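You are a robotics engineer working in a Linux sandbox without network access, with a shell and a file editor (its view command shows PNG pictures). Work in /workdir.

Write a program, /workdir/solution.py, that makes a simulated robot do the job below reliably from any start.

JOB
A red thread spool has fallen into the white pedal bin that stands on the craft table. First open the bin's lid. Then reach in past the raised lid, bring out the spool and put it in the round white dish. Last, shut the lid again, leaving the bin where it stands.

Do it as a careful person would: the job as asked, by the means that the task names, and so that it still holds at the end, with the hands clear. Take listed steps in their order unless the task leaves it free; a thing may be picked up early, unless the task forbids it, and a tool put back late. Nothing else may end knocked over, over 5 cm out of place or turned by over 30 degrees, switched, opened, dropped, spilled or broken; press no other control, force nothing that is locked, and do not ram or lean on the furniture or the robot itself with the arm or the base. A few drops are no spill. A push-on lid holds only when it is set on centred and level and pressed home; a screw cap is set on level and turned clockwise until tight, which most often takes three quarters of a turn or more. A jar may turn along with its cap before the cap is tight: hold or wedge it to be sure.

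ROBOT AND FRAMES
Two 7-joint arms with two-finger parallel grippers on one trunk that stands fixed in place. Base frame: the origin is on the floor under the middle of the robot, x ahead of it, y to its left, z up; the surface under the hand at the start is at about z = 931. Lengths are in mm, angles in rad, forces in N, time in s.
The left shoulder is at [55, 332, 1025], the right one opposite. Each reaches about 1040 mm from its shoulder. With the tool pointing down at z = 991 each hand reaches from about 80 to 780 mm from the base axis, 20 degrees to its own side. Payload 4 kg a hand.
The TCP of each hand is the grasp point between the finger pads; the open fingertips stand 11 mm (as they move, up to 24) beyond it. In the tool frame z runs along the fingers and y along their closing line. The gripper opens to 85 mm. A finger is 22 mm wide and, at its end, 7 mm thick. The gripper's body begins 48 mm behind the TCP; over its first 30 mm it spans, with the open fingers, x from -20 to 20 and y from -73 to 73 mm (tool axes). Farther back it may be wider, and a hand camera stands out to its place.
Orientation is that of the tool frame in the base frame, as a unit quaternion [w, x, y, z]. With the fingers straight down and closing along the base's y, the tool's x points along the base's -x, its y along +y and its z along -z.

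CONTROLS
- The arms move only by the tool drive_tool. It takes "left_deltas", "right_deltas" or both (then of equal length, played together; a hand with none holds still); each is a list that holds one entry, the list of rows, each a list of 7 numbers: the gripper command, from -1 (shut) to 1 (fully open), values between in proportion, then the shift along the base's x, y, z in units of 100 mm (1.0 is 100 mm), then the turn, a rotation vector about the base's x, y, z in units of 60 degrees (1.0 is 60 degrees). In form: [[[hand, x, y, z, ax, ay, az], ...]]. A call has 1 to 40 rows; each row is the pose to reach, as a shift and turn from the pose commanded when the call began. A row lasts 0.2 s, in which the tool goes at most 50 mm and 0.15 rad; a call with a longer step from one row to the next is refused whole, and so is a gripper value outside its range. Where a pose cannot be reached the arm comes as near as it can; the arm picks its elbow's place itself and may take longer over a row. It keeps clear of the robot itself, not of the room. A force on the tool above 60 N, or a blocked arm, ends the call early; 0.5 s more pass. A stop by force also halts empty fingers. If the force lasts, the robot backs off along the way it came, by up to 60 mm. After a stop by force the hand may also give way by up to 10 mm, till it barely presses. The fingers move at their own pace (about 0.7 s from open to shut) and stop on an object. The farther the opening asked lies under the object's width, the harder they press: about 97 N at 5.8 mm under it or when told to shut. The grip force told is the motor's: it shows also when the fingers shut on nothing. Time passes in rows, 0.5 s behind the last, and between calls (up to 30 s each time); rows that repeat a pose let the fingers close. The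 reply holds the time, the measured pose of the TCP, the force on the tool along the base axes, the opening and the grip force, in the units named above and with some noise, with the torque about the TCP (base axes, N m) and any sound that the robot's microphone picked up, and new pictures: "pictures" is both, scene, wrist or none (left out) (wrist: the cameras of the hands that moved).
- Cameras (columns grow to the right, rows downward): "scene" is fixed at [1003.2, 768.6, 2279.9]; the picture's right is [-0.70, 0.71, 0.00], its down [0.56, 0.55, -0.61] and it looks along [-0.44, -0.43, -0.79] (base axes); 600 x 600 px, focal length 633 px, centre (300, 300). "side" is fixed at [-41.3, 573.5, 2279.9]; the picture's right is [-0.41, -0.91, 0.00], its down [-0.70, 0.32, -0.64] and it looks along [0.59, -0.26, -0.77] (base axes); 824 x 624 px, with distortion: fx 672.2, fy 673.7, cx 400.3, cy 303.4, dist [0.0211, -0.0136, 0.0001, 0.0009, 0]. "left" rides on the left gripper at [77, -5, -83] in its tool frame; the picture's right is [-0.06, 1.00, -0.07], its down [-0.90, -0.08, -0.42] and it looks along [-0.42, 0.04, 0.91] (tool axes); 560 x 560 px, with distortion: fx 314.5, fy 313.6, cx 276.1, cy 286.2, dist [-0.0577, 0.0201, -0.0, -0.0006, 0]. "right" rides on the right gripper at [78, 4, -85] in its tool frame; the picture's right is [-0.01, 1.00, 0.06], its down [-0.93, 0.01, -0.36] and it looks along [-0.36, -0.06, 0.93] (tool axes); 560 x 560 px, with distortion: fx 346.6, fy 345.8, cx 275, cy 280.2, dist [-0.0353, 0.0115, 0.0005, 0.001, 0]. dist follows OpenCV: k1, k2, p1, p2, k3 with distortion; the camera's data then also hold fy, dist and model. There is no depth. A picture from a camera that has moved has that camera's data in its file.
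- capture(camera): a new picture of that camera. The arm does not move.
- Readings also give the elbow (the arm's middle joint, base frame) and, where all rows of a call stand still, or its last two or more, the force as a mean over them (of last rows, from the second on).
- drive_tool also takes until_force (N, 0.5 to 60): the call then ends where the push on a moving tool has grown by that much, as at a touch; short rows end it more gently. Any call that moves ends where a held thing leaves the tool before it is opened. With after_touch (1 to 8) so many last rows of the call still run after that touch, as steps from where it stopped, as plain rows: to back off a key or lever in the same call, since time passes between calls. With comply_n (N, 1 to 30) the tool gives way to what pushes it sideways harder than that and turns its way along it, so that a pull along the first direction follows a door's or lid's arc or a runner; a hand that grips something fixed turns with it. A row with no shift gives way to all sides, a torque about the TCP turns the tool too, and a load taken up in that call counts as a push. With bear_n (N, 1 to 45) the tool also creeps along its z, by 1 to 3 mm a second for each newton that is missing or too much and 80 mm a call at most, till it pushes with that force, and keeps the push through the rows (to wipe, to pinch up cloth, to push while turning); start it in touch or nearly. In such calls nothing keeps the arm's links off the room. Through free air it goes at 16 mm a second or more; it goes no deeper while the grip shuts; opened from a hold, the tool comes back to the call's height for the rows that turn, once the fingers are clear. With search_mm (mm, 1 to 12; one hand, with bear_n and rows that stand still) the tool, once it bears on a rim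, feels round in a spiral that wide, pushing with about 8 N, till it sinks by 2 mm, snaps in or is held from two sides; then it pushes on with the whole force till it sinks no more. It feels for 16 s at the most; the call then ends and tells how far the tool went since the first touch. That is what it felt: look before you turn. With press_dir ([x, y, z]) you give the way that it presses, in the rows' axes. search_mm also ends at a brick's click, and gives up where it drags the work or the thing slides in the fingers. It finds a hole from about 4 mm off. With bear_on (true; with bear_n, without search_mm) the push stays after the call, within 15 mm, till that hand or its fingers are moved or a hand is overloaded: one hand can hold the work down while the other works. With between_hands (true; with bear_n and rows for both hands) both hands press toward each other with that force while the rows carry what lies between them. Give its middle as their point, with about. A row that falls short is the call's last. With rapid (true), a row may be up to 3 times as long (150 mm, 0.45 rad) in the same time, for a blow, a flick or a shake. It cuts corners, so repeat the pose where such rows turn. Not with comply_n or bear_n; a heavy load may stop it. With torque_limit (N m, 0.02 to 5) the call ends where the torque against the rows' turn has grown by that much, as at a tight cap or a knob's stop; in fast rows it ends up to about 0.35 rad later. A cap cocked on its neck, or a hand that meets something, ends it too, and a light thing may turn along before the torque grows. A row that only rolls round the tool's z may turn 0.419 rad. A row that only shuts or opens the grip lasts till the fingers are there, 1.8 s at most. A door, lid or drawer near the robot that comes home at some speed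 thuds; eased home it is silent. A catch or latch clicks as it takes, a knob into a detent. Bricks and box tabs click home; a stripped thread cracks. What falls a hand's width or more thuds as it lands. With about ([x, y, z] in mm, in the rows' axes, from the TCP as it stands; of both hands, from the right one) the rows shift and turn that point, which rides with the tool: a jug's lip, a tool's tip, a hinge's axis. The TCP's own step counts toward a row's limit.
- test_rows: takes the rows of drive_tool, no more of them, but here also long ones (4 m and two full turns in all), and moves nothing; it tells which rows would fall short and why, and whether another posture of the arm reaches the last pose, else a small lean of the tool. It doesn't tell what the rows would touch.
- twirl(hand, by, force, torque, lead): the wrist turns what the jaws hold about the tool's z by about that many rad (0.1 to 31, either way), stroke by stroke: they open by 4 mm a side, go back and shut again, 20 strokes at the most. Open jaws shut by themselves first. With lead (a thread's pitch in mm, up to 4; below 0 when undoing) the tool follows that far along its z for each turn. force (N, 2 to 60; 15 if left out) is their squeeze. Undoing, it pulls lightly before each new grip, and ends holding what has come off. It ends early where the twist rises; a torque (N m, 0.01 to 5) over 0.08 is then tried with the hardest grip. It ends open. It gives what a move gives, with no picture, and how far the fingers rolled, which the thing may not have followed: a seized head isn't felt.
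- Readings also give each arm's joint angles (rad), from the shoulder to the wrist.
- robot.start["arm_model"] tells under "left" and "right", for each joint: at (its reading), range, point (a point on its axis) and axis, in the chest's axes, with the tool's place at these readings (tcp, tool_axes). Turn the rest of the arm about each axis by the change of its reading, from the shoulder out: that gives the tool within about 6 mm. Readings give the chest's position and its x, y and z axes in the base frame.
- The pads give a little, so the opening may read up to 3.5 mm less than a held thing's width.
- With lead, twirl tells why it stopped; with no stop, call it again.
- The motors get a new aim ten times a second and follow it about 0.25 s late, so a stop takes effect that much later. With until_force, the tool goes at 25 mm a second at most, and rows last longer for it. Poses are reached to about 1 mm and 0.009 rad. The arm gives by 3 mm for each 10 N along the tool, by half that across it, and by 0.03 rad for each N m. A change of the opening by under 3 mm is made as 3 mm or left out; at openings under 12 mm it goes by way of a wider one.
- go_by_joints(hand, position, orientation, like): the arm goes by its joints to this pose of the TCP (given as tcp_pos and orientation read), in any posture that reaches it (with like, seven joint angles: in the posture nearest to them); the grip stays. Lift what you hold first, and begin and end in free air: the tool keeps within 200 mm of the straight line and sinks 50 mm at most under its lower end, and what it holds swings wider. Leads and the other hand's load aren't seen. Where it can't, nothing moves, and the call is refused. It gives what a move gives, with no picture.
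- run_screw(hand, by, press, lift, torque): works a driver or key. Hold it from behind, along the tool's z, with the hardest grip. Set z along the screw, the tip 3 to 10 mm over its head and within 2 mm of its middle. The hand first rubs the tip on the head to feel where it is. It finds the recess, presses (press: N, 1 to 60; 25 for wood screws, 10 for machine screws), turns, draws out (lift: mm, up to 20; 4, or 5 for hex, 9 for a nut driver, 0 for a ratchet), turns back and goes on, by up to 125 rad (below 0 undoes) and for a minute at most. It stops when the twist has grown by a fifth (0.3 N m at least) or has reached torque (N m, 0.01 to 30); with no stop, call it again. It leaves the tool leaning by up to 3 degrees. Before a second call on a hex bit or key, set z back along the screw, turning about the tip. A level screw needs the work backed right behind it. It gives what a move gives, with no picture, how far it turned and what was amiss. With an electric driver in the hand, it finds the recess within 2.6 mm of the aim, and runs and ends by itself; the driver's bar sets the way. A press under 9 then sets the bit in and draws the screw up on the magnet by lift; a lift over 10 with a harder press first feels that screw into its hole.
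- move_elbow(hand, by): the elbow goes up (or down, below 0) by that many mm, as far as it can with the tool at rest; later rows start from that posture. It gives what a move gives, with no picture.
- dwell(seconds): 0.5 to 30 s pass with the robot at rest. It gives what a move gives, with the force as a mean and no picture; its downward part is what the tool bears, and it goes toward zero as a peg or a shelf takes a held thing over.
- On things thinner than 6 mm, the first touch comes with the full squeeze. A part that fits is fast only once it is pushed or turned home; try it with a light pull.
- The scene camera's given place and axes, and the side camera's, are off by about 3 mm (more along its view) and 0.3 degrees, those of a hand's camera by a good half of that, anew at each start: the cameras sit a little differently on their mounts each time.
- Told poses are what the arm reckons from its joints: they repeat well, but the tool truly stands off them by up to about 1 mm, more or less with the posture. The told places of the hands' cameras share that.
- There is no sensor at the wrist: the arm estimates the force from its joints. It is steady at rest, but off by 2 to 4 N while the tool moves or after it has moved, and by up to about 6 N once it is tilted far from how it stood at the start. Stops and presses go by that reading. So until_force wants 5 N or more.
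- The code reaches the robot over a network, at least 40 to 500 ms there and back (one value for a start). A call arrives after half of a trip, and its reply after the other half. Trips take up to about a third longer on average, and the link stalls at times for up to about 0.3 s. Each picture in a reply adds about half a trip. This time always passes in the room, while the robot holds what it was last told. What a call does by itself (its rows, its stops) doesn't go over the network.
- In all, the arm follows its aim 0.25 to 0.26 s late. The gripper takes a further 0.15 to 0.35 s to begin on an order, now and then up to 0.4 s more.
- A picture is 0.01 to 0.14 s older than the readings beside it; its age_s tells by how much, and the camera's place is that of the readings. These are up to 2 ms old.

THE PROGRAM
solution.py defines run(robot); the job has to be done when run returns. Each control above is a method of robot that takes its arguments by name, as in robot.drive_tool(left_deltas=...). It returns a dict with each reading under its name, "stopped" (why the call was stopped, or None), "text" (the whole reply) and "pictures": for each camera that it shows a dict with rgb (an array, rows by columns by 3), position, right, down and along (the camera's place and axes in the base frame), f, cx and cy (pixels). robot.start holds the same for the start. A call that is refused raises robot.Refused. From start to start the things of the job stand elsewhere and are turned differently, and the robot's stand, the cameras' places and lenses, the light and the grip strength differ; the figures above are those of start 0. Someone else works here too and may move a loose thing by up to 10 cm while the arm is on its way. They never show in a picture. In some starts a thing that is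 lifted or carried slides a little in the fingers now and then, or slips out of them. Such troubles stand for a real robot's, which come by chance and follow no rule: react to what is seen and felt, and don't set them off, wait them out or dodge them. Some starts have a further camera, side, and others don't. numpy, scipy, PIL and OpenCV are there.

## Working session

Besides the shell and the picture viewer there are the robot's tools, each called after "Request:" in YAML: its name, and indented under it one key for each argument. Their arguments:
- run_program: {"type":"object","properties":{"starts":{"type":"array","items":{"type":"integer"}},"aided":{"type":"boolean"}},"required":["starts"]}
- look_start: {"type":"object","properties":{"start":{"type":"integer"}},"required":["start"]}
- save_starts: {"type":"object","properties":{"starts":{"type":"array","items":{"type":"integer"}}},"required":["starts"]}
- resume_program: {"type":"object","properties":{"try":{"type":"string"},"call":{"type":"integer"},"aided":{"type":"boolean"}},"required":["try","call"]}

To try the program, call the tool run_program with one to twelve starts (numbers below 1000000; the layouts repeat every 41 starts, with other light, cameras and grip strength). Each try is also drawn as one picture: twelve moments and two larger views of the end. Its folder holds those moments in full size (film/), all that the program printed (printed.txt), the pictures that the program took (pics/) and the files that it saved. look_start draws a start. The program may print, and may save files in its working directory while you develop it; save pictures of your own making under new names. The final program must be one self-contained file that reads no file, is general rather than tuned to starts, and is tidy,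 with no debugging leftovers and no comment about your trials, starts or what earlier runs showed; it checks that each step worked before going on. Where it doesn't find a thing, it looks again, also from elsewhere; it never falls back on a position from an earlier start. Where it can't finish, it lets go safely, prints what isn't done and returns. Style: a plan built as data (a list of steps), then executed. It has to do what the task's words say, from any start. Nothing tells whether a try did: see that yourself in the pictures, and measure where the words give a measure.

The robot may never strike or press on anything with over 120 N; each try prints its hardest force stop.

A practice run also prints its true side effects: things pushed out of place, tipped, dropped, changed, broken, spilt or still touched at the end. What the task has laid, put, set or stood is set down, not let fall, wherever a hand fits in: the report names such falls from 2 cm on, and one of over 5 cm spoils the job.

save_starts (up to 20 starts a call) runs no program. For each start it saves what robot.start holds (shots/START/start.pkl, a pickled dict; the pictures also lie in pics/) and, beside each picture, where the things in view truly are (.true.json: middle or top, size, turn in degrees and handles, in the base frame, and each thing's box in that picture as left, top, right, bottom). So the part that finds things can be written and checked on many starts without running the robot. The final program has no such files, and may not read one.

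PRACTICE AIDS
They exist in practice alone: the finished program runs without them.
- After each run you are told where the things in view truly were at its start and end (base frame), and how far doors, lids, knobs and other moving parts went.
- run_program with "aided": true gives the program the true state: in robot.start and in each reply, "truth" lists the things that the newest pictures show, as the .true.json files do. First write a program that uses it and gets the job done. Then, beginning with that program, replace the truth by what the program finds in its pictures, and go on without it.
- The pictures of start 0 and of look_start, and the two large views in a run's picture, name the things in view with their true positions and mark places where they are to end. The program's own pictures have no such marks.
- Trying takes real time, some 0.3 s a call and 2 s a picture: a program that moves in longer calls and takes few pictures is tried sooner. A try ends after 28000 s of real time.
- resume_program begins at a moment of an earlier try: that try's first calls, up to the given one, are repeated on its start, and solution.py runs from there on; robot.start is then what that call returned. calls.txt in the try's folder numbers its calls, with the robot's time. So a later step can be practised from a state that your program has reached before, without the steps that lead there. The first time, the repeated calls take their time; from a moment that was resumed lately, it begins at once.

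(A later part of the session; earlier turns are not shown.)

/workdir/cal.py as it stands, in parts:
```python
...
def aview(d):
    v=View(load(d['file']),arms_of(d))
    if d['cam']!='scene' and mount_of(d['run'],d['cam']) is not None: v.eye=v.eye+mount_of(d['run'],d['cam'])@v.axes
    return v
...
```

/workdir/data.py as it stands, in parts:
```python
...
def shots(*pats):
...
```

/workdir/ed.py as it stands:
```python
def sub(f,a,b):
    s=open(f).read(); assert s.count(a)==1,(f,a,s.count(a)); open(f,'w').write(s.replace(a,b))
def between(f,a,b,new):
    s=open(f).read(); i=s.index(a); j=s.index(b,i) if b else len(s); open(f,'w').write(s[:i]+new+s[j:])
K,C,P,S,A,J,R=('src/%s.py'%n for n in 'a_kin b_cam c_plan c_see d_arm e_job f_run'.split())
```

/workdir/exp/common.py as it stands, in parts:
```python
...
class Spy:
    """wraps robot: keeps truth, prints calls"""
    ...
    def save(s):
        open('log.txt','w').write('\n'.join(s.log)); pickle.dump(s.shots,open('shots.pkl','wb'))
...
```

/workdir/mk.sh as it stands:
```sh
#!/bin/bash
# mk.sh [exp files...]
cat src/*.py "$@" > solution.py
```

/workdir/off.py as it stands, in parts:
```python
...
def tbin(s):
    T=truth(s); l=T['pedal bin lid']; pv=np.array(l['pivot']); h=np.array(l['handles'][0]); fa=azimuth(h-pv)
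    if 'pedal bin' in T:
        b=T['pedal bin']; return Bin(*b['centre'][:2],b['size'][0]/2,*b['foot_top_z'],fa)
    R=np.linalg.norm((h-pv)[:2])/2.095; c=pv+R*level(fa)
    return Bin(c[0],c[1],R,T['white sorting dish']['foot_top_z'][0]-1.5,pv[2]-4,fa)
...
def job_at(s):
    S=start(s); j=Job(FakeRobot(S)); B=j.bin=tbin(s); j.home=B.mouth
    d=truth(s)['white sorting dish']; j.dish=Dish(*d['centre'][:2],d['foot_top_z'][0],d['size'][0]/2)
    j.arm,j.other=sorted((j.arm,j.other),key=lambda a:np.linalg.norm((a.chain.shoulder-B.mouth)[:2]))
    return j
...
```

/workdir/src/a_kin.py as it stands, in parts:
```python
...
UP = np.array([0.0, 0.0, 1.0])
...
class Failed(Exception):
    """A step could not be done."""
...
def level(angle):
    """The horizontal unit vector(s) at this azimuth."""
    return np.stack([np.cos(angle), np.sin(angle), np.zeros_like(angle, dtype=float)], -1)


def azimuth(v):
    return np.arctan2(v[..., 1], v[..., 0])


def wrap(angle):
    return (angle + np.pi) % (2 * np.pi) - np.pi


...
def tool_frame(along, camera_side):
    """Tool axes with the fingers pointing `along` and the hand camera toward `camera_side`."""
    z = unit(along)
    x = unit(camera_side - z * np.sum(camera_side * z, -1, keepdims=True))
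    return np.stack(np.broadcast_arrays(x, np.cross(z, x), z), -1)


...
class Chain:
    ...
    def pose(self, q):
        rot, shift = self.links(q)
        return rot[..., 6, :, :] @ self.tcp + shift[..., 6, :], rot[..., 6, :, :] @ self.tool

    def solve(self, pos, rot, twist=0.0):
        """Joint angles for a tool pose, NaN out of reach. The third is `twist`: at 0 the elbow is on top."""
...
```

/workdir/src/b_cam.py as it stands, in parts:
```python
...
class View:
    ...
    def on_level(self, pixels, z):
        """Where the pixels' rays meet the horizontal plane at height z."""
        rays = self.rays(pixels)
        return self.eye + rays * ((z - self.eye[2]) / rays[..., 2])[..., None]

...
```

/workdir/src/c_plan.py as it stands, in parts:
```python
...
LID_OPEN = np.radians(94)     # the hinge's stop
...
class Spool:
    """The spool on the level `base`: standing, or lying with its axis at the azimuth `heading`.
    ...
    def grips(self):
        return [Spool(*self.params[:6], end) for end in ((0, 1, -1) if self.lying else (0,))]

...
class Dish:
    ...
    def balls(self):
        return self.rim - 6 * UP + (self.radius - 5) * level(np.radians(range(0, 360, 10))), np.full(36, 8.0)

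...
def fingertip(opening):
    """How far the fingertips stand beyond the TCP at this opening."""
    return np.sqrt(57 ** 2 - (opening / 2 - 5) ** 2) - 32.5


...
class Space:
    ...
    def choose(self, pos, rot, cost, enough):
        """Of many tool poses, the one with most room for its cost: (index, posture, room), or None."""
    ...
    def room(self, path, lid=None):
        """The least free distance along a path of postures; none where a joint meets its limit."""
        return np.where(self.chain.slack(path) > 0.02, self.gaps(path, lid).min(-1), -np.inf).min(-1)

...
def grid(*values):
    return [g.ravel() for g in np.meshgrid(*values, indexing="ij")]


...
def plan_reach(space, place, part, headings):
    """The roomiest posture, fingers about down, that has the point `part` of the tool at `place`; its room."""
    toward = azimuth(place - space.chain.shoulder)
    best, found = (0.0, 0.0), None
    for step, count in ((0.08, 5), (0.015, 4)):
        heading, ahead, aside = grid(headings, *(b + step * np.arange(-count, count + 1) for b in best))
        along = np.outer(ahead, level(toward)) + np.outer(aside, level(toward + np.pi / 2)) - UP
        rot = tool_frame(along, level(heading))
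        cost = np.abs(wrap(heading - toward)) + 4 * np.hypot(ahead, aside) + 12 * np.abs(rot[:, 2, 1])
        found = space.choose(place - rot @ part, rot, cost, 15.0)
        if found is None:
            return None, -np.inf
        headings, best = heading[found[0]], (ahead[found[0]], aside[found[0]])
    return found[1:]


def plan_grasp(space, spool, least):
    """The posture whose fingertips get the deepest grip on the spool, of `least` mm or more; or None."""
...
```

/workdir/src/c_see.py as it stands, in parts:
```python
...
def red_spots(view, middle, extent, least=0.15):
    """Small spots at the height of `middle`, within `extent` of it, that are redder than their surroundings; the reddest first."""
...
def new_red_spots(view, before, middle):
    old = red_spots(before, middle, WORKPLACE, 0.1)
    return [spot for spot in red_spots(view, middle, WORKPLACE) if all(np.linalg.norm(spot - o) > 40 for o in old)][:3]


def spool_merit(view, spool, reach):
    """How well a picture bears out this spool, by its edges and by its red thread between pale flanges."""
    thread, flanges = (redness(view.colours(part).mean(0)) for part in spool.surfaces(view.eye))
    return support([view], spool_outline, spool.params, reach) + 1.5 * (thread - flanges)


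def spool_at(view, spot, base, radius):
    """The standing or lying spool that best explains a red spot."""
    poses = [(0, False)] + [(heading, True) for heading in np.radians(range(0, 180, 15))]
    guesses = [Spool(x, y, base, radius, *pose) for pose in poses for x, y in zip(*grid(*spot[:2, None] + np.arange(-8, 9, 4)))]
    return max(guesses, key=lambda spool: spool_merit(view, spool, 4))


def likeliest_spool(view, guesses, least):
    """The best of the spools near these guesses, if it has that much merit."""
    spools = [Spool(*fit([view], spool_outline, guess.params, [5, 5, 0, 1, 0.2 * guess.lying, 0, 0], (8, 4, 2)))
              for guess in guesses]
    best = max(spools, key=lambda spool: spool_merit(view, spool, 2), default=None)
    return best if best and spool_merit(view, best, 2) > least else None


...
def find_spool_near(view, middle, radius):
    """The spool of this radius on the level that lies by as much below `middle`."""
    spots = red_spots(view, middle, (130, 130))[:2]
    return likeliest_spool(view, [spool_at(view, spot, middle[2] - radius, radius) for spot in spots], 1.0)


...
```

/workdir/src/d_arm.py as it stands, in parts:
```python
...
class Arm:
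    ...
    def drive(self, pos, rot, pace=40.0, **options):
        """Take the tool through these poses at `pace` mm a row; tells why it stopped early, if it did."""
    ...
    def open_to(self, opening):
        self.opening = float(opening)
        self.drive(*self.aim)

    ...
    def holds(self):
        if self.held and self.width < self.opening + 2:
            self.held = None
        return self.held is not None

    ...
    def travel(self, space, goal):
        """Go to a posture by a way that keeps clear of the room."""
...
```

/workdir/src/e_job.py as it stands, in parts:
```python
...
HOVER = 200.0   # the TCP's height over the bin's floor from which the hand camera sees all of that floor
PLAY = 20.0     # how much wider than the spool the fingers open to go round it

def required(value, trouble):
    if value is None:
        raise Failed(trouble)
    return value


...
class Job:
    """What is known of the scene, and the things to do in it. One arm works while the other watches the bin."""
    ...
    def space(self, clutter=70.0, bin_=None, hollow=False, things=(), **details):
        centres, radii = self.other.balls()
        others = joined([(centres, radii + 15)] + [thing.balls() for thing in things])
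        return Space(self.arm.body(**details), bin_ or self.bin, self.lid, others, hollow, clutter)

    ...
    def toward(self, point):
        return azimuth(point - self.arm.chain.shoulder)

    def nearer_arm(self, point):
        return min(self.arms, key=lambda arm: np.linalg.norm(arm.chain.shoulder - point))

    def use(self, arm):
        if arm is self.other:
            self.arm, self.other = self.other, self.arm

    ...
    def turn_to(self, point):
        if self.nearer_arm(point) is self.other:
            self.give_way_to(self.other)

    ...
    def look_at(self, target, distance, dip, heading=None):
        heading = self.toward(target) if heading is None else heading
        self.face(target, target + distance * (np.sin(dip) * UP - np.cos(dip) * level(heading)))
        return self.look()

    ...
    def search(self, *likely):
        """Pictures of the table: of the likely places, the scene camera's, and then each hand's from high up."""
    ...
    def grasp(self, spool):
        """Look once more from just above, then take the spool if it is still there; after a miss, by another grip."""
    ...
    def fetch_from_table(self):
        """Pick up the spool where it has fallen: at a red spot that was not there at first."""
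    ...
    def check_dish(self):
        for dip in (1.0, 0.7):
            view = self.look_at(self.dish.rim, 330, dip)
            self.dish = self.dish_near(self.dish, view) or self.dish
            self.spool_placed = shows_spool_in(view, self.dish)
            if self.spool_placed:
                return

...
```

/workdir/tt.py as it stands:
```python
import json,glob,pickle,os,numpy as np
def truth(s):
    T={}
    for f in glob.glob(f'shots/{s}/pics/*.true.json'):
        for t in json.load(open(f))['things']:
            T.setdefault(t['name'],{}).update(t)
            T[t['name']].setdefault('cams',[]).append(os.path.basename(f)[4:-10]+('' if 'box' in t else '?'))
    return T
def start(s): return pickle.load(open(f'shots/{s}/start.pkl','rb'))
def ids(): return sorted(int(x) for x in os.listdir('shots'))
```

View /tmp/m.png

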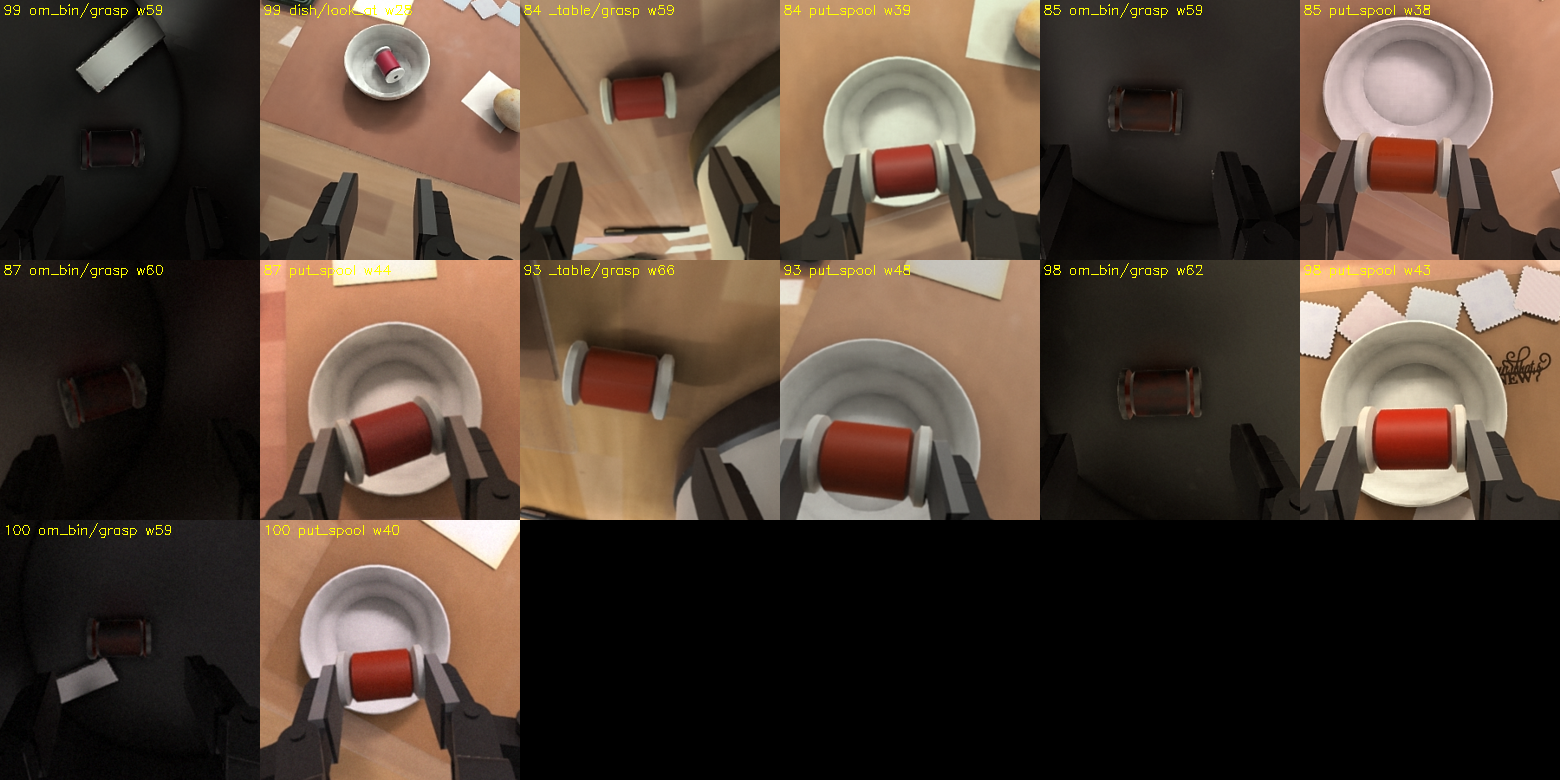

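```bash
cd /workdir && sed -n '/# -* the spool/,$p' src/e_job.py
```

```text
    # ------------------------------------------------------------ the spool

    def grasp(self, spool):
        """Look once more from just above, then take the spool if it is still there; after a miss, by another grip."""
        arm, in_bin = self.arm, self.in_bin()
        spaces = [(grip, self.space(0.0, None, in_bin, [self.dish], opening=grip.span + PLAY)) for grip in spool.grips()]
        ways = [(grip, space, q) for grip, space in spaces if (q := plan_grasp(space, grip, 1)) is not None]
        if not ways:
            raise Failed("the fingers can't get at the spool")
        spool, space, q = ways[self.misses % len(ways)]
        pos, rot = arm.chain.pose(q)
        arm.open_to(spool.span + PLAY)
        if in_bin:
            arm.thread(space, arm.chain.solve(pos + 42 * UP, rot))
        else:
            arm.travel(self.space(30.0), arm.chain.solve(pos + 42 * UP, rot))
        seen = likeliest_spool(self.look(), [spool], 0.4)
        if seen is None or np.linalg.norm(seen.top - spool.top) > 9:
            return
        self.spool, pos = seen, pos + seen.top - spool.top
        if not arm.drive(pos + 32 * UP, rot, 6, until_force=8):
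            arm.drive(pos - 2 * UP, rot, 4, until_force=8)
        if arm.pos[2] < seen.top[2] + fingertip(seen.span) + 3:
            arm.grip(seen, seen.centre, seen.axis)
        arm.drive(pos + 42 * UP, rot, 6)
        self.misses += not arm.holds()

    def fetch_from_bin(self):
        for _ in range(8):
            spool = find_spool_in_bin(self.look_inside(), self.bin) or self.look_behind_fingers()
            if spool is None:
                break
            spool = spool.shifted(-min(2 * self.misses, 6) * UP)
            shift = self.shift_to_reach(spool)
            if shift.any():
                self.shove_bin(shift)
                continue
            self.grasp(spool)
            if self.arm.holds():
                break
        self.leave_bin()

    def look_behind_fingers(self):
        """Turn the hand in the bin to see the part of the floor that the fingers hid."""
        for heading in self.toward(self.bin.mouth) + np.radians([-70, 70]):
            q, room = plan_reach(self.inside(), self.bin.axis_at(self.bin.floor + HOVER), np.zeros(3), heading)
            if room > 3:
                self.arm.thread(self.inside(), q)
                spool = find_spool_in_bin(self.look(), self.bin)
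                if spool:
                    return spool
        return None

    def fetch_from_table(self):
        """Pick up the spool where it has fallen: at a red spot that was not there at first."""
        radius, middle = self.spool.radius, self.middle(self.bin.foot + self.spool.radius)
        for view in self.search(np.append(self.arm.pos[:2], middle[2])):
            for spot in new_red_spots(view, self.first_view, middle):
                self.turn_to(spot)
                for _ in range(3):
                    spool = find_spool_near(self.look_at(spot, 300, 1.0), spot, radius)
                    if spool is None:
                        break
                    if np.hypot(*(spool.centre - self.dish.floor)[:2]) < 0.8 * self.dish.radius:
                        return self.check_dish()
                    spot = spool.centre * [1, 1, 0] + middle * UP
                    self.grasp(spool)
                    if self.arm.holds():
                        return

    def fetch_spool(self):
        self.use(next((arm for arm in self.arms if arm.holds()), self.arm))
        places = [self.fetch_from_bin, self.fetch_from_table][::1 if self.over_bin() else -1]
        for fetch in places if self.spool else [self.fetch_from_bin]:
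            if not (self.arm.holds() or self.spool_placed):
                fetch()
        self.leave_bin()

    def spool_is_out(self):
        return self.spool_placed or (self.arm.holds() and not self.in_bin())

    def hand_over(self):
        """Pass the spool to the other hand, which meets it end on and takes its free flange."""
        giver, taker = self.arm, self.other
        spool, centre, axis = giver.held
        if spool.lying:
            raise Failed("the dish is out of reach")
        axis = axis * np.sign(axis[2])
        grip, turned = centre + (fingertip(spool.span) + 0.15 * spool.length) * axis, tool_frame(-axis, np.eye(3)[0])
        *pos, swerve = grid(range(400, 751, 50), range(-350, 351, 50), self.bin.foot + np.array([140, 200, 300, 400, 500]),
                            np.radians((-20, 0, 20)))
        pos, rot = np.column_stack(pos), tool_frame(level(azimuth(taker.chain.shoulder - giver.chain.shoulder) + swerve), UP)
        exposure = 0.1 * np.hypot(pos[:, 0] - self.dish.rim[0], pos[:, 2] - self.bin.foot) + 0.1 * pos[:, 2]
        self.use(taker)
        taker.open_to(spool.span + PLAY)
        space, q = self.space(), taker.chain.solve(pos + rot @ (grip + 60 * axis), rot @ turned)
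        room = np.where(space.allows(q), space.gaps(np.nan_to_num(q)).min(-1), -1e3)
        self.use(giver)
        meeting = self.space().choose(pos, rot, exposure - 3 * np.minimum(room, 30), 30)
        giver.travel(self.space(), required(meeting, "the hands find no place to meet")[1])
        self.use(taker)
        pos, rot, axis = giver.pos + giver.rot @ grip, giver.rot @ turned, giver.rot @ axis
        taker.travel(self.space(), taker.chain.solve(pos + 60 * axis, rot))
        taker.drive(pos, rot, 4, until_force=8)
        taker.grip(spool, giver.pos + giver.rot @ centre, axis)
        if not taker.holds():
            taker.draw_back(60)
            raise Failed("the other hand missed the spool")
        giver.let_go()
        giver.draw_back(60)
        self.give_way_to(taker)

    # ------------------------------------------------------------ the dish

    def landing(self, spot, dish=None):
        return plan_set_down(self.space(55.0, fingers=False), self.arm.held, spot, dish)

    def carry_to(self, spot, dish=None):
        """Bring the spool over a spot; tells how to go on from there."""
        q, pos, spare = required(self.landing(spot, dish), "the place for the spool is out of reach")
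        self.arm.travel(self.space(30.0), q)
        if not self.arm.holds():
            raise Failed("the spool slipped from the fingers")
        return pos, self.arm.chain.pose(q)[1], spare

    def set_down(self, pos, rot, spare):
        arm, above = self.arm, self.arm.pos
        if not arm.drive(pos + 8 * UP, rot, 5, until_force=7):
            arm.drive(pos - spare * UP, rot, 1.5, until_force=5)
        arm.let_go()
        arm.move([arm.pos - 25 * rot[:, 2] + 8 * UP, above + 10 * UP], rot, 8)

    def put_spool(self):
        for _ in range(4):
            if self.spool_placed:
                return
            self.dish = Dish(*self.dish.foot[:2], self.bin.foot + 1, self.dish.radius)
            landing = self.landing(self.dish.floor, self.dish)
            if (landing is None or landing[2] < 5) and self.nearer_arm(self.dish.rim) is self.other:
                self.hand_over()
            pos, rot, spare = self.carry_to(self.dish.floor, self.dish)
            seen = track_dish(self.look(), self.dish)
            if seen:
                self.set_down(pos + seen.floor - self.dish.floor, rot, spare)
                return self.check_dish()
            self.dish = required(self.dish_near(self.dish, self.look_at(self.dish.rim, 400, 1.0)), "the dish is gone")

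    def check_dish(self):
        for dip in (1.0, 0.7):
            view = self.look_at(self.dish.rim, 330, dip)
            self.dish = self.dish_near(self.dish, view) or self.dish
            self.spool_placed = shows_spool_in(view, self.dish)
            if self.spool_placed:
                return

    # ------------------------------------------------------------ ending

    def withdraw(self):
        self.leave_bin()
        self.look_at(self.bin.mouth - 60 * UP, 450, 0.6)
        self.measure_bin()

    def hands_are_clear(self):
        centres, radii = self.balls()
        return np.min(self.bin.distance(centres, self.lid, False) - radii) > 15

    def lay_spool_aside(self):
        """Set the spool down beside the bin if it is held."""
        self.leave_bin()
        for arm in self.arms:
            if arm.holds():
                self.use(arm)
                aside = 2 * self.bin.radius * level(azimuth(self.dish.rim - self.bin.mouth))
                self.set_down(*self.carry_to(self.bin.axis_at(self.bin.foot) + aside))
```

```bash
cd /workdir && sed -n '44,90p' runs/030_start84/log.txt | sed -E 's/ q \[[^]]*\]//' | cut -c1-130; echo; sed -n '46,60p' runs/030_start87/log.txt | sed -E 's/ q \[[^]]*\]//' | cut -c1-130
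```

```text
44 go_by l  t 128.5 [ 732.  345. 1277.] F [-0.9, 1.2, 0.9] w 24.4  
45 drive l 1 t 130.0 [ 731.  346. 1278.] F [-0.8, 1.4, 0.9] w 32.0  ['heard: thud']
46 drive l 1 t 131.6 [ 731.  346. 1278.] F [-0.8, 1.4, 0.9] w 13.6  
47 capture scene measure_bin
48 capture right measure_bin
49 capture left measure_bin
50 go_by l  t 136.2 [ 532.  344. 1322.] F [0.2, 1.4, 1.3] w 13.6  
51 capture left fetch_spool/fetch_from_table/search/look_at
52 capture scene fetch_spool/fetch_from_table/search
53 go_by l  t 140.7 [ 379.  257. 1430.] F [1.2, 0.5, 1.1] w 13.6  
54 capture left fetch_spool/fetch_from_table/search/look_at
55 go_by l  t 145.8 [ 416.  506. 1284.] F [-1.5, -0.5, 0.5] w 13.6  
56 go_by r  t 152.9 [ 957. -382. 1065.] F [0.2, -0.2, 0.5] w 85.2  
57 go_by r  t 154.1 [ 968. -382. 1071.] F [-0.6, -1.6, 0.2] w 85.2  
58 capture right fetch_spool/fetch_from_table/look_at
59 go_by r  t 156.6 [ 943. -346. 1147.] F [0.3, -1.2, 1.2] w 85.2  
60 capture right fetch_spool/fetch_from_table/look_at
61 go_by r  t 162.0 [ 608. -266. 1119.] F [-0.5, -0.3, 0.2] w 85.2  
62 go_by r  t 165.7 [ 420. -199. 1280.] F [0.5, 0.3, -0.2] w 85.2  
63 go_by l  t 170.9 [ 342.  308. 1108.] F [0.8, -0.2, 1.8] w 13.6  
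64 go_by l  t 174.7 [ 402.  260. 1015.] F [0.1, 1.0, 0.5] w 14.0  
65 go_by l  t 177.2 [ 517.  255. 1012.] F [0.3, -1.1, 0.8] w 13.6  
66 go_by l  t 180.7 [ 654.  231. 1026.] F [-0.8, 2.0, 1.1] w 13.6  
67 capture left fetch_spool/fetch_from_table/look_at
68 drive l 1 t 183.4 [ 654.  231. 1026.] F [-0.7, 2.1, 1.1] w 59.2  
69 go_by l  t 194.4 [755. 333. 948.] F [0.5, 1.3, 1.6] w 59.2  
70 capture left fetch_spool/fetch_from_table/grasp
71 drive l 2 t 196.2 [755. 332. 938.] F [0.8, 0.9, 1.1] w 59.2  
72 drive l 9 t 198.9 [755. 333. 903.] F [1.1, 2.0, 1.4] w 59.2  
73 drive l 1 t 200.6 [755. 333. 904.] F [1.2, 1.9, 1.8] w 38.8  
74 drive l 8 t 203.0 [755. 333. 948.] F [-0.1, 0.5, 2.2] w 38.8  
go_by_joints REFUSED it found no way there; nothing moved [ 0.14  0.99 -0.    0.53  0.01  1.2   0.03]
75 go_by l  t 205.7 [779. 305. 947.] F [0.4, 0.8, 0.2] w 38.8  
76 go_by l  t 207.9 [802. 274. 953.] F [-0.3, 1.2, 0.5] w 38.8  
77 go_by l  t 210.0 [824. 246. 965.] F [-0.7, 2.6, -0.3] w 38.8  
78 go_by l  t 212.2 [845. 217. 985.] F [0.5, 1.5, 1.0] w 38.8  
79 go_by l  t 213.3 [846. 220. 981.] F [0.9, 0.2, 2.4] w 38.8  
80 capture left put_spool
81 drive l 12 t 217.2 [854. 219. 922.] F [0.1, 0.7, 2.0] w 38.8  
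82 drive l 15 t 220.7 [856. 219. 911.] F [-0.9, 0.3, 2.2] w 38.8 stopped in row 13 (left hand): the force on the tool changed by a
83 drive l 1 t 222.2 [854. 219. 910.] F [0.1, 1.1, 0.7] w 53.2  
84 drive l 11 t 225.3 [845. 220. 990.] F [0.5, 0.2, -0.2] w 53.2  
85 go_by l  t 230.6 [ 702.  172. 1072.] F [0.5, 1.5, 0.5] w 53.2  
86 capture left put_spool/check_dish/look_at

46 drive l 1 t 139.7 [ 662.  297. 1170.] F [-1.4, 0.9, -1.3] w 33.7  ['heard: thud']
47 drive l 1 t 141.1 [ 662.  297. 1170.] F [-1.4, 1.0, -1.2] w 15.6  
48 capture scene measure_bin
49 capture right measure_bin
50 drive l 1 t 143.6 [ 662.  297. 1170.] F [-1.4, 1.1, -1.3] w 47.6  
51 drive l 16 t 152.4 [592. 301. 999.] F [-0.6, 1.2, 0.9] w 47.6  
52 capture left fetch_spool/fetch_from_bin/look_inside
53 drive l 1 t 154.6 [592. 301. 999.] F [-0.4, 1.0, 0.5] w 59.5  
54 drive l 24 t 161.9 [661. 299. 879.] F [-1.1, 0.5, -1.2] w 59.5  
55 capture left fetch_spool/fetch_from_bin/grasp
56 drive l 2 t 163.4 [662. 299. 869.] F [0.4, 1.3, 0.6] w 59.5  
57 drive l 9 t 166.0 [662. 299. 836.] F [-0.8, 0.6, 1.6] w 59.5  
58 drive l 1 t 167.6 [662. 299. 836.] F [-0.8, 0.2, 2.1] w 43.9  
59 drive l 8 t 169.9 [662. 298. 880.] F [-0.6, 1.4, -1.7] w 43.9  
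60 drive l 23 t 178.3 [593. 301. 999.] F [0.2, 0.0, -0.9] w 43.5  
```

```bash
cd /workdir && cat > tn.py <<'E'
# merits of true and false spools on the table
import sys
from cal import *
tr=[];fa=[]
for d in shots(*sys.argv[1:]):
    if d['cam']=='scene' or not d['tag'].endswith('look_at') or 'survey' in d['tag'] or 'withdraw' in d['tag']: continue
    B=tbin(d['s']%41); v=aview(d); r=0.11*B.radius; sp=d['T'].get('thread spool')
    if sp: r=min(sp['size'])/2
    mid=v.on_level(np.array([[280,220.]]),B.foot+r)[0]
    for spot in red_spots(v,mid,(200,200))[:3]:
        s=likeliest_spool(v,[spool_at(v,spot,B.foot,r)],-9); m=spool_merit(v,s,2)
        dish=np.hypot(*(s.centre-truth(d['s']%41)['white sorting dish']['centre'])[:2])<50
        true=(sp and np.hypot(*(s.centre-sp['centre'])[:2])<25) or dish
        (tr if true else fa).append((round(m,2),d['run'],d['file'][-9:],'dish'*int(dish),'LU'[not s.lying],'search'*('search' in d['tag']),round(s.radius/r,2),s.centre.round()[:2]))
print('true',len(tr)); [print(*x) for x in sorted(tr,key=lambda x:x[0])[:10]]
print('false',len(fa)); [print(*x) for x in sorted(fa,key=lambda x:-x[0])[:8]]
E
(python tn.py '030*' > /tmp/f0 2>&1 & python tn.py '027_start19' '028*' > /tmp/f1 2>&1; wait); cat /tmp/f0 /tmp/f1
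```

```text
true 18
0.67 030_start89 /064_left dish L search 0.98 [858. 164.]
1.08 030_start94 /087_left dish U  1.01 [913.  27.]
1.11 030_start91 084_right dish U  1.01 [ 712. -561.]
1.11 030_start93 /064_left  L search 0.98 [742. 250.]
1.17 030_start84 /109_left dish L  0.95 [867. 216.]
1.2 030_start87 /090_left dish L  0.96 [879. 154.]
1.29 030_start84 /085_left  L  1.01 [755. 343.]
1.3 030_start93 /090_left dish L  1.01 [837. 184.]
1.32 030_start94 /067_left  U  1.0 [789. 213.]
1.36 030_start100 096_right dish L  0.94 [ 844. -398.]
false 3
0.64 030_start84 074_right  L  1.0 [1143. -365.]
0.54 030_start84 076_right  L  1.01 [1132. -367.]
0.52 030_start84 074_right  U  0.9 [1151. -405.]
true 12
0.96 028_start44 074_right dish U  0.94 [ 749. -448.]
0.96 028_start49 /073_left dish U  0.97 [852. 151.]
1.03 028_start55 067_right dish U  1.05 [ 773. -545.]
1.05 028_start43 /065_left dish U  0.95 [877. 219.]
1.13 028_start53 /062_left dish U  0.95 [927.  28.]
1.14 028_start50 066_right dish U  1.0 [ 714. -564.]
1.19 028_start48 /065_left dish U  0.96 [874. 154.]
1.23 028_start54 /076_left dish U  1.04 [767. 500.]
1.31 028_start52 /074_left dish L  1.01 [824. 188.]
1.4 028_start42 /076_left dish L  0.95 [936.  65.]
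false 81
0.82 027_start19 /275_left  L  0.91 [407. 620.]
0.81 027_start19 /215_left  L search 0.99 [460. 403.]
0.8 027_start19 /295_left  L  0.92 [406. 617.]
0.77 027_start19 /203_left  L  0.92 [404. 612.]
0.75 027_start19 /098_left  L  0.91 [400. 630.]
0.75 027_start19 /176_left  L  0.91 [402. 606.]
0.75 027_start19 /223_left  L  0.88 [400. 606.]
0.74 027_start19 /083_left  L  0.91 [401. 630.]
```

```bash
cd /workdir && python - <<'E'
from ed import *
sub(S,"for spot in spots], 1.0)","for spot in spots], 0.9)")
sub(S,"if all(np.linalg.norm(spot - o) > 40 for o in old)][:3]","if all(np.linalg.norm(spot - o) > 40 for o in old)]")
sub(P,'''    best, found = (0.0, 0.0), None
    for step, count in ((0.08, 5), (0.015, 4)):
''','''    best, found = (0.0, 0.0), None
    for step, count in ((0.08, 5), (0.015, 4)) if space.hollow else ((0.2, 7), (0.04, 4)):
''')
sub(P,'''"""The roomiest posture, fingers about down, that has the point `part` of the tool at `place`; its room."""''',
'''"""The roomiest posture that has the point `part` of the tool at `place`, and its room.

    In the bin the fingers point about down; outside they may lean far to reach farther.
    """''')
sub(J,'''        else:
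            arm.travel(self.space(30.0), arm.chain.solve(pos + 42 * UP, rot))
        seen =''','''        else:
            self.over_clutter(pos, rot)
            arm.drive(pos + 42 * UP, rot, 8, until_force=10)
        seen =''')
sub(J,'''    def fetch_from_bin(self):
''','''    def over_clutter(self, pos, rot):
        """Go to a pose above this one, higher than what lies about on the table."""
        above = pos * [1, 1, 0] + (self.bin.foot + 135) * UP - np.outer(range(0, 81, 10), level(self.toward(pos)))
        found = self.space().choose(above, rot, np.arange(len(above)), 0.0)
        self.arm.travel(self.space(), required(found, "the hand can't get above the spool")[1])

    def fetch_from_bin(self):
''')
between(J,'    def fetch_from_table(self):','    def fetch_spool','''    def fetch_from_table(self):
        """Pick up the spool where it has fallen: at a red spot within reach that was not there at first."""
        middle = self.middle(self.bin.foot + self.spool.radius)
        for view in self.search(np.append(self.arm.pos[:2], middle[2])):
            spots = [spot for spot in new_red_spots(view, self.first_view, middle)
                     if np.linalg.norm(spot - self.nearer_arm(spot).chain.shoulder) < REACH]
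            for spot in spots[:3]:
                in_dish = np.hypot(*(spot - self.dish.floor)[:2]) < self.dish.radius
                with contextlib.suppress(Failed):
                    self.pick_up(spot, self.dish.floor[2] if in_dish else self.bin.foot)
                if in_dish and not self.arm.holds() and self.check_dish():
                    print("The spool fell into the dish and could not be taken up to be set down.")
                if self.arm.holds() or self.spool_placed:
                    return
        raise Failed("the spool is not to be had from the table")

    def pick_up(self, spot, base):
        self.turn_to(spot)
        for _ in range(3):
            spot = np.append(spot[:2], base + self.spool.radius)
            spool = required(find_spool_near(self.look_at(spot, 300, 1.0), spot, self.spool.radius), "that is no spool")
            self.grasp(spool)
            self.over_clutter(*self.arm.aim)
            if self.arm.holds():
                return
            spot = spool.centre

''')
sub(J,'''            if self.spool_placed:
                return

    # ------------------------------------------------------------ ending''','''            if self.spool_placed:
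                break
        return self.spool_placed

    # ------------------------------------------------------------ ending''')
sub(J,'''                return self.check_dish()
            self.dish = required(''','''                self.check_dish()
                return
            self.dish = required(''')
sub(J,'''PLAY = 20.0 ''','''REACH = 1040.0  # from a shoulder
PLAY = 20.0 ''')
sub(J,'''        raise Failed("the spool is not to be had from the table")
''','')
E
cat > /tmp/tg.py <<'E'
import sys; sys.path.insert(0,'/workdir')
from off import *
for s in range(0,30,2):
    j=job_at(s); B=j.bin; j.lid=LID_OPEN; j.use(j.nearer_arm(j.dish.rim)); j.other.q=np.zeros(7); t=j.toward(j.dish.rim); row=[]
    for lying,h in [(0,0)]+[(1,a) for a in (0,30,60,90,135)]:
        sp=Spool(*j.dish.floor,0.11*B.radius,t+np.radians(h),lying); r='      X      '
        for g in sp.grips():
            q=plan_grasp(j.space(0.0,None,False,[j.dish],opening=g.span+PLAY),g,1)
            if q is not None:
                p,R=j.arm.chain.pose(q); r='e%+d d%2d t%2d y%2d'%(g.end,g.top[2]-(p+R[:,2]*fingertip(g.span))[2],np.degrees(np.arccos(-R[2,2])),abs(np.degrees(np.arcsin(R[2,1])))); break
        row.append(r)
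    print('%2d %d r%d'%(s,np.hypot(*(j.dish.rim-j.arm.chain.shoulder)[:2]),j.dish.radius),' | '.join(row),flush=True)
E
python /tmp/tg.py
```

```text
 0 894 r56 e+0 d23 t37 y 0 |       X       |       X       | e+0 d 0 t45 y 0 | e+0 d 0 t37 y 0 |       X      
 2 810 r50 e+0 d21 t20 y 0 |       X       |       X       |       X       | e+0 d 1 t25 y 2 | e+0 d 1 t29 y 0
 4 875 r56 e+0 d21 t35 y 0 | e+1 d16 t38 y 0 |       X       | e+0 d 6 t40 y 3 | e+0 d 9 t35 y 0 | e+0 d 0 t55 y 0
 6 877 r53 e+0 d19 t41 y 0 |       X       |       X       |       X       |       X       |       X      
 8 803 r49 e+0 d14 t25 y 0 |       X       |       X       |       X       |       X       | e+0 d 1 t26 y 0
10 872 r57 e+0 d21 t41 y 0 |       X       | e+1 d16 t39 y 0 |       X       |       X       | e+0 d 4 t48 y 0
12 897 r50 e+0 d18 t35 y 0 |       X       |       X       |       X       |       X       |       X      
14 742 r51 e+0 d19 t 4 y 0 | e+0 d 1 t 5 y 4 | e+0 d 4 t 8 y 0 | e+0 d 4 t 5 y 0 | e+0 d 4 t 4 y 0 | e+0 d 4 t 6 y 0
16 772 r55 e+0 d22 t17 y 0 |       X       | e+0 d 0 t33 y 1 | e+0 d 5 t20 y 0 | e+0 d 5 t17 y 0 | e+0 d 4 t24 y 0
18 786 r51 e+0 d20 t15 y 0 |       X       |       X       | e+0 d 1 t17 y 0 | e+0 d 4 t15 y 0 | e+0 d 0 t24 y 0
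20 755 r54 e+0 d23 t27 y 0 |       X       |       X       |       X       | e+0 d 4 t17 y 2 | e+0 d 6 t21 y 0
22 775 r54 e+0 d21 t15 y 0 |       X       | e+0 d 1 t29 y 2 | e+0 d 4 t17 y 0 | e+0 d 6 t15 y 0 | e+0 d 4 t24 y 0
24 861 r55 e+0 d23 t34 y 0 |       X       |       X       | e+0 d 0 t39 y 0 | e+0 d 0 t34 y 0 |       X      
26 888 r64 e+0 d20 t40 y 0 |       X       |       X       | e+0 d 9 t48 y 0 | e+0 d 9 t40 y 0 |       X      
28 856 r48 e+0 d13 t25 y 0 |       X       |       X       |       X       |       X       |       X      
```

```bash
cd /workdir; python - <<'E'
from ed import *
sub(P,"return self.rim - 6 * UP + (self.radius - 5) * level(np.radians(range(0, 360, 10))), np.full(36, 8.0)",
"return self.rim - 3 * UP + (self.radius - 2) * level(np.radians(range(0, 360, 5))), np.full(72, 1.5)")
E
python /tmp/tg.py
```

```text
 0 894 r56 e+0 d23 t37 y 0 | e+0 d 9 t37 y37 | e+0 d 8 t38 y29 | e+0 d15 t44 y 0 | e+0 d15 t37 y 0 | e+0 d15 t44 y12
 2 810 r50 e+0 d21 t20 y 0 | e+0 d 9 t20 y19 | e+0 d13 t32 y32 | e+0 d 9 t20 y14 | e+0 d13 t25 y 2 | e+0 d14 t29 y 0
 4 875 r56 e+0 d21 t35 y 0 | e+0 d 4 t35 y35 | e+0 d 9 t37 y25 | e+0 d13 t38 y 4 | e+0 d13 t35 y 0 | e+0 d 9 t55 y 0
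 6 877 r53 e+0 d19 t41 y 0 | e+0 d 9 t35 y32 | e+0 d 9 t34 y34 | e+0 d 9 t34 y29 | e+0 d12 t36 y15 | e+0 d13 t44 y 1
 8 803 r49 e+0 d20 t25 y 0 | e+0 d 9 t22 y19 | e+0 d 8 t22 y22 | e+0 d 9 t20 y18 | e+0 d 9 t25 y 9 | e+0 d13 t26 y 0
10 872 r57 e+0 d21 t41 y 0 | e+0 d 4 t36 y32 | e+0 d 0 t36 y36 | e+0 d 3 t36 y32 | e+0 d 9 t36 y19 | e+0 d13 t43 y 3
12 897 r50 e+0 d18 t35 y 0 | e+0 d 8 t34 y34 | e+0 d 8 t35 y35 | e+0 d 8 t33 y22 | e+0 d 8 t33 y 6 | e+0 d12 t50 y 9
14 742 r51 e+0 d19 t 4 y 0 | e+0 d12 t 4 y 4 | e+0 d12 t 8 y 0 | e+0 d12 t 5 y 0 | e+0 d12 t 4 y 0 | e+0 d12 t 6 y 0
16 772 r55 e+0 d22 t17 y 0 | e+0 d14 t17 y17 | e+0 d14 t34 y 0 | e+0 d14 t20 y 0 | e+0 d14 t17 y 0 | e+0 d14 t24 y 0
18 786 r51 e+0 d20 t15 y 0 | e+0 d 9 t15 y15 | e+0 d13 t20 y 6 | e+0 d13 t17 y 0 | e+0 d13 t15 y 0 | e+0 d13 t21 y 0
20 755 r54 e+0 d23 t27 y 0 | e+0 d15 t14 y13 | e+0 d15 t14 y13 | e+0 d15 t14 y10 | e+0 d15 t17 y 2 | e+0 d15 t18 y 0
22 775 r54 e+0 d21 t15 y 0 | e+0 d13 t15 y15 | e+0 d14 t32 y 0 | e+0 d14 t17 y 0 | e+0 d14 t15 y 0 | e+0 d13 t21 y 0
24 861 r55 e+0 d23 t34 y 0 | e+0 d 9 t34 y34 | e+0 d10 t43 y20 | e+0 d15 t39 y 0 | e+0 d15 t32 y 0 | e+0 d15 t47 y 3
26 888 r64 e+0 d20 t40 y 0 | e+0 d 1 t62 y57 | e+0 d 4 t58 y58 | e+0 d 9 t48 y 0 | e+0 d13 t40 y 0 |       X      
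28 856 r48 e+0 d18 t27 y 0 | e+0 d12 t34 y34 | e+0 d12 t34 y34 | e+0 d 8 t25 y15 | e+0 d12 t27 y 0 | e+0 d 8 t38 y 0
```

```bash
cd /workdir && python - <<'E'
from ed import *
between(P,'def plan_reach(','def plan_grasp','''def plan_reach(space, place, part, headings):
    """The roomiest posture that has the point `part` of the tool at `place`, and its room.

    The fingers close about level. In the bin they point about down; outside they may lean to reach farther.
    """
    toward = azimuth(place - space.chain.shoulder)
    searches, slant = (((0.08, 5), (0.015, 4)), 0.6) if space.hollow else (((0.2, 7), (0.04, 4)), 0.26)
    best, found = (0.0, 0.0), None
    for step, count in searches:
        heading, ahead, aside = grid(headings, *(b + step * np.arange(-count, count + 1) for b in best))
        along = np.outer(ahead, level(toward)) + np.outer(aside, level(toward + np.pi / 2)) - UP
        rot = tool_frame(along, level(heading))
        rot[np.abs(rot[:, 2, 1]) > slant] = np.nan
        cost = np.abs(wrap(heading - toward)) + 4 * np.hypot(ahead, aside) + 12 * np.abs(rot[:, 2, 1])
        found = space.choose(place - rot @ part, rot, cost, 15.0)
        if found is None:
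            return None, -np.inf
        headings, best = heading[found[0]], (ahead[found[0]], aside[found[0]])
    return found[1:]


''')
E
python /tmp/tg.py
```

```text
 0 894 r56 e+0 d23 t37 y 0 | e+1 d22 t40 y 0 | e+1 d18 t46 y 1 | e+0 d15 t44 y 0 | e+0 d15 t37 y 0 | e+0 d15 t54 y 4
 2 810 r50 e+0 d21 t20 y 0 | e+1 d20 t32 y 2 | e+1 d20 t26 y 0 | e+0 d 9 t20 y14 | e+0 d13 t25 y 2 | e+0 d14 t29 y 0
 4 875 r56 e+0 d21 t35 y 0 | e+1 d20 t37 y 0 | e+1 d16 t43 y 1 | e+0 d13 t38 y 4 | e+0 d13 t35 y 0 | e+0 d 9 t55 y 0
 6 877 r53 e+0 d19 t41 y 0 | e-1 d19 t32 y13 | e+1 d20 t37 y 1 |       X       | e+0 d12 t37 y13 | e+0 d13 t44 y 1
 8 803 r49 e+0 d20 t25 y 0 | e+1 d20 t28 y 9 | e+1 d20 t26 y 0 | e+0 d 9 t18 y14 | e+0 d 9 t25 y 9 | e+0 d13 t26 y 0
10 872 r57 e+0 d21 t41 y 0 | e-1 d16 t34 y13 | e+1 d20 t39 y 0 |       X       | e+0 d 9 t41 y13 | e+0 d13 t43 y 3
12 897 r50 e+0 d18 t35 y 0 | e+1 d15 t36 y 6 | e+1 d15 t42 y 0 |       X       | e+0 d 8 t33 y 6 | e+0 d12 t50 y 9
14 742 r51 e+0 d19 t 4 y 0 | e+0 d12 t 4 y 4 | e+0 d12 t 8 y 0 | e+0 d12 t 5 y 0 | e+0 d12 t 4 y 0 | e+0 d12 t 6 y 0
16 772 r55 e+0 d22 t17 y 0 | e+1 d21 t19 y 0 | e+0 d14 t34 y 0 | e+0 d14 t20 y 0 | e+0 d14 t17 y 0 | e+0 d14 t24 y 0
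18 786 r51 e+0 d20 t15 y 0 | e+1 d20 t17 y 0 | e+0 d13 t20 y 6 | e+0 d13 t17 y 0 | e+0 d13 t15 y 0 | e+0 d13 t21 y 0
20 755 r54 e+0 d23 t27 y 0 | e+1 d22 t32 y 0 | e+0 d15 t15 y12 | e+0 d15 t14 y10 | e+0 d15 t17 y 2 | e+0 d15 t18 y 0
22 775 r54 e+0 d21 t15 y 0 | e+1 d21 t17 y 0 | e+0 d14 t32 y 0 | e+0 d14 t17 y 0 | e+0 d14 t15 y 0 | e+0 d13 t21 y 0
24 861 r55 e+0 d23 t34 y 0 | e+1 d22 t35 y 0 | e+1 d22 t42 y 0 | e+0 d15 t39 y 0 | e+0 d15 t32 y 0 | e+0 d15 t47 y 3
26 888 r64 e+0 d20 t40 y 0 | e+1 d20 t42 y 0 |       X       | e+0 d 9 t48 y 0 | e+0 d13 t40 y 0 |       X      
28 856 r48 e+0 d18 t27 y 0 | e+1 d19 t32 y 2 | e+1 d19 t32 y 0 | e+0 d 8 t27 y12 | e+0 d12 t27 y 0 | e+0 d 8 t38 y 0
```

```bash
cd /workdir && cat > exp/drop2.py <<'E'

# practice only: lets the spool fall once over the dish, to exercise the recovery
_run=run; _carry=Job.carry_to
def carry(self,*a):
    out=_carry(self,*a)
    if not hasattr(self,'dropped'):
        self.dropped=True; arm=self.arm; o=arm.opening
        arm.drive(out[0]+70*UP,out[1],10); arm.open_to(o+20); arm.open_to(o); arm.holds()
        self.misses=int(self.first_view.rgb.astype(int).sum())%2
        raise Failed('practice drop, grip %d'%self.misses)
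    return out
Job.carry_to=carry
def run(robot):
    import traceback
    spy=Spy(robot,False)
    type(spy).tag=property(lambda s:'/'.join(f.name for f in traceback.extract_stack() if f.name not in('g','<lambda>','look','overview','run','attempt','<module>','main','_run_module_as_main','_run_code'))[-70:])
    try: _run(spy)
    finally: spy.save()
E
./mk.sh exp/common.py exp/drop2.py && python -c "import solution" && echo ok
```

```text
ok
```

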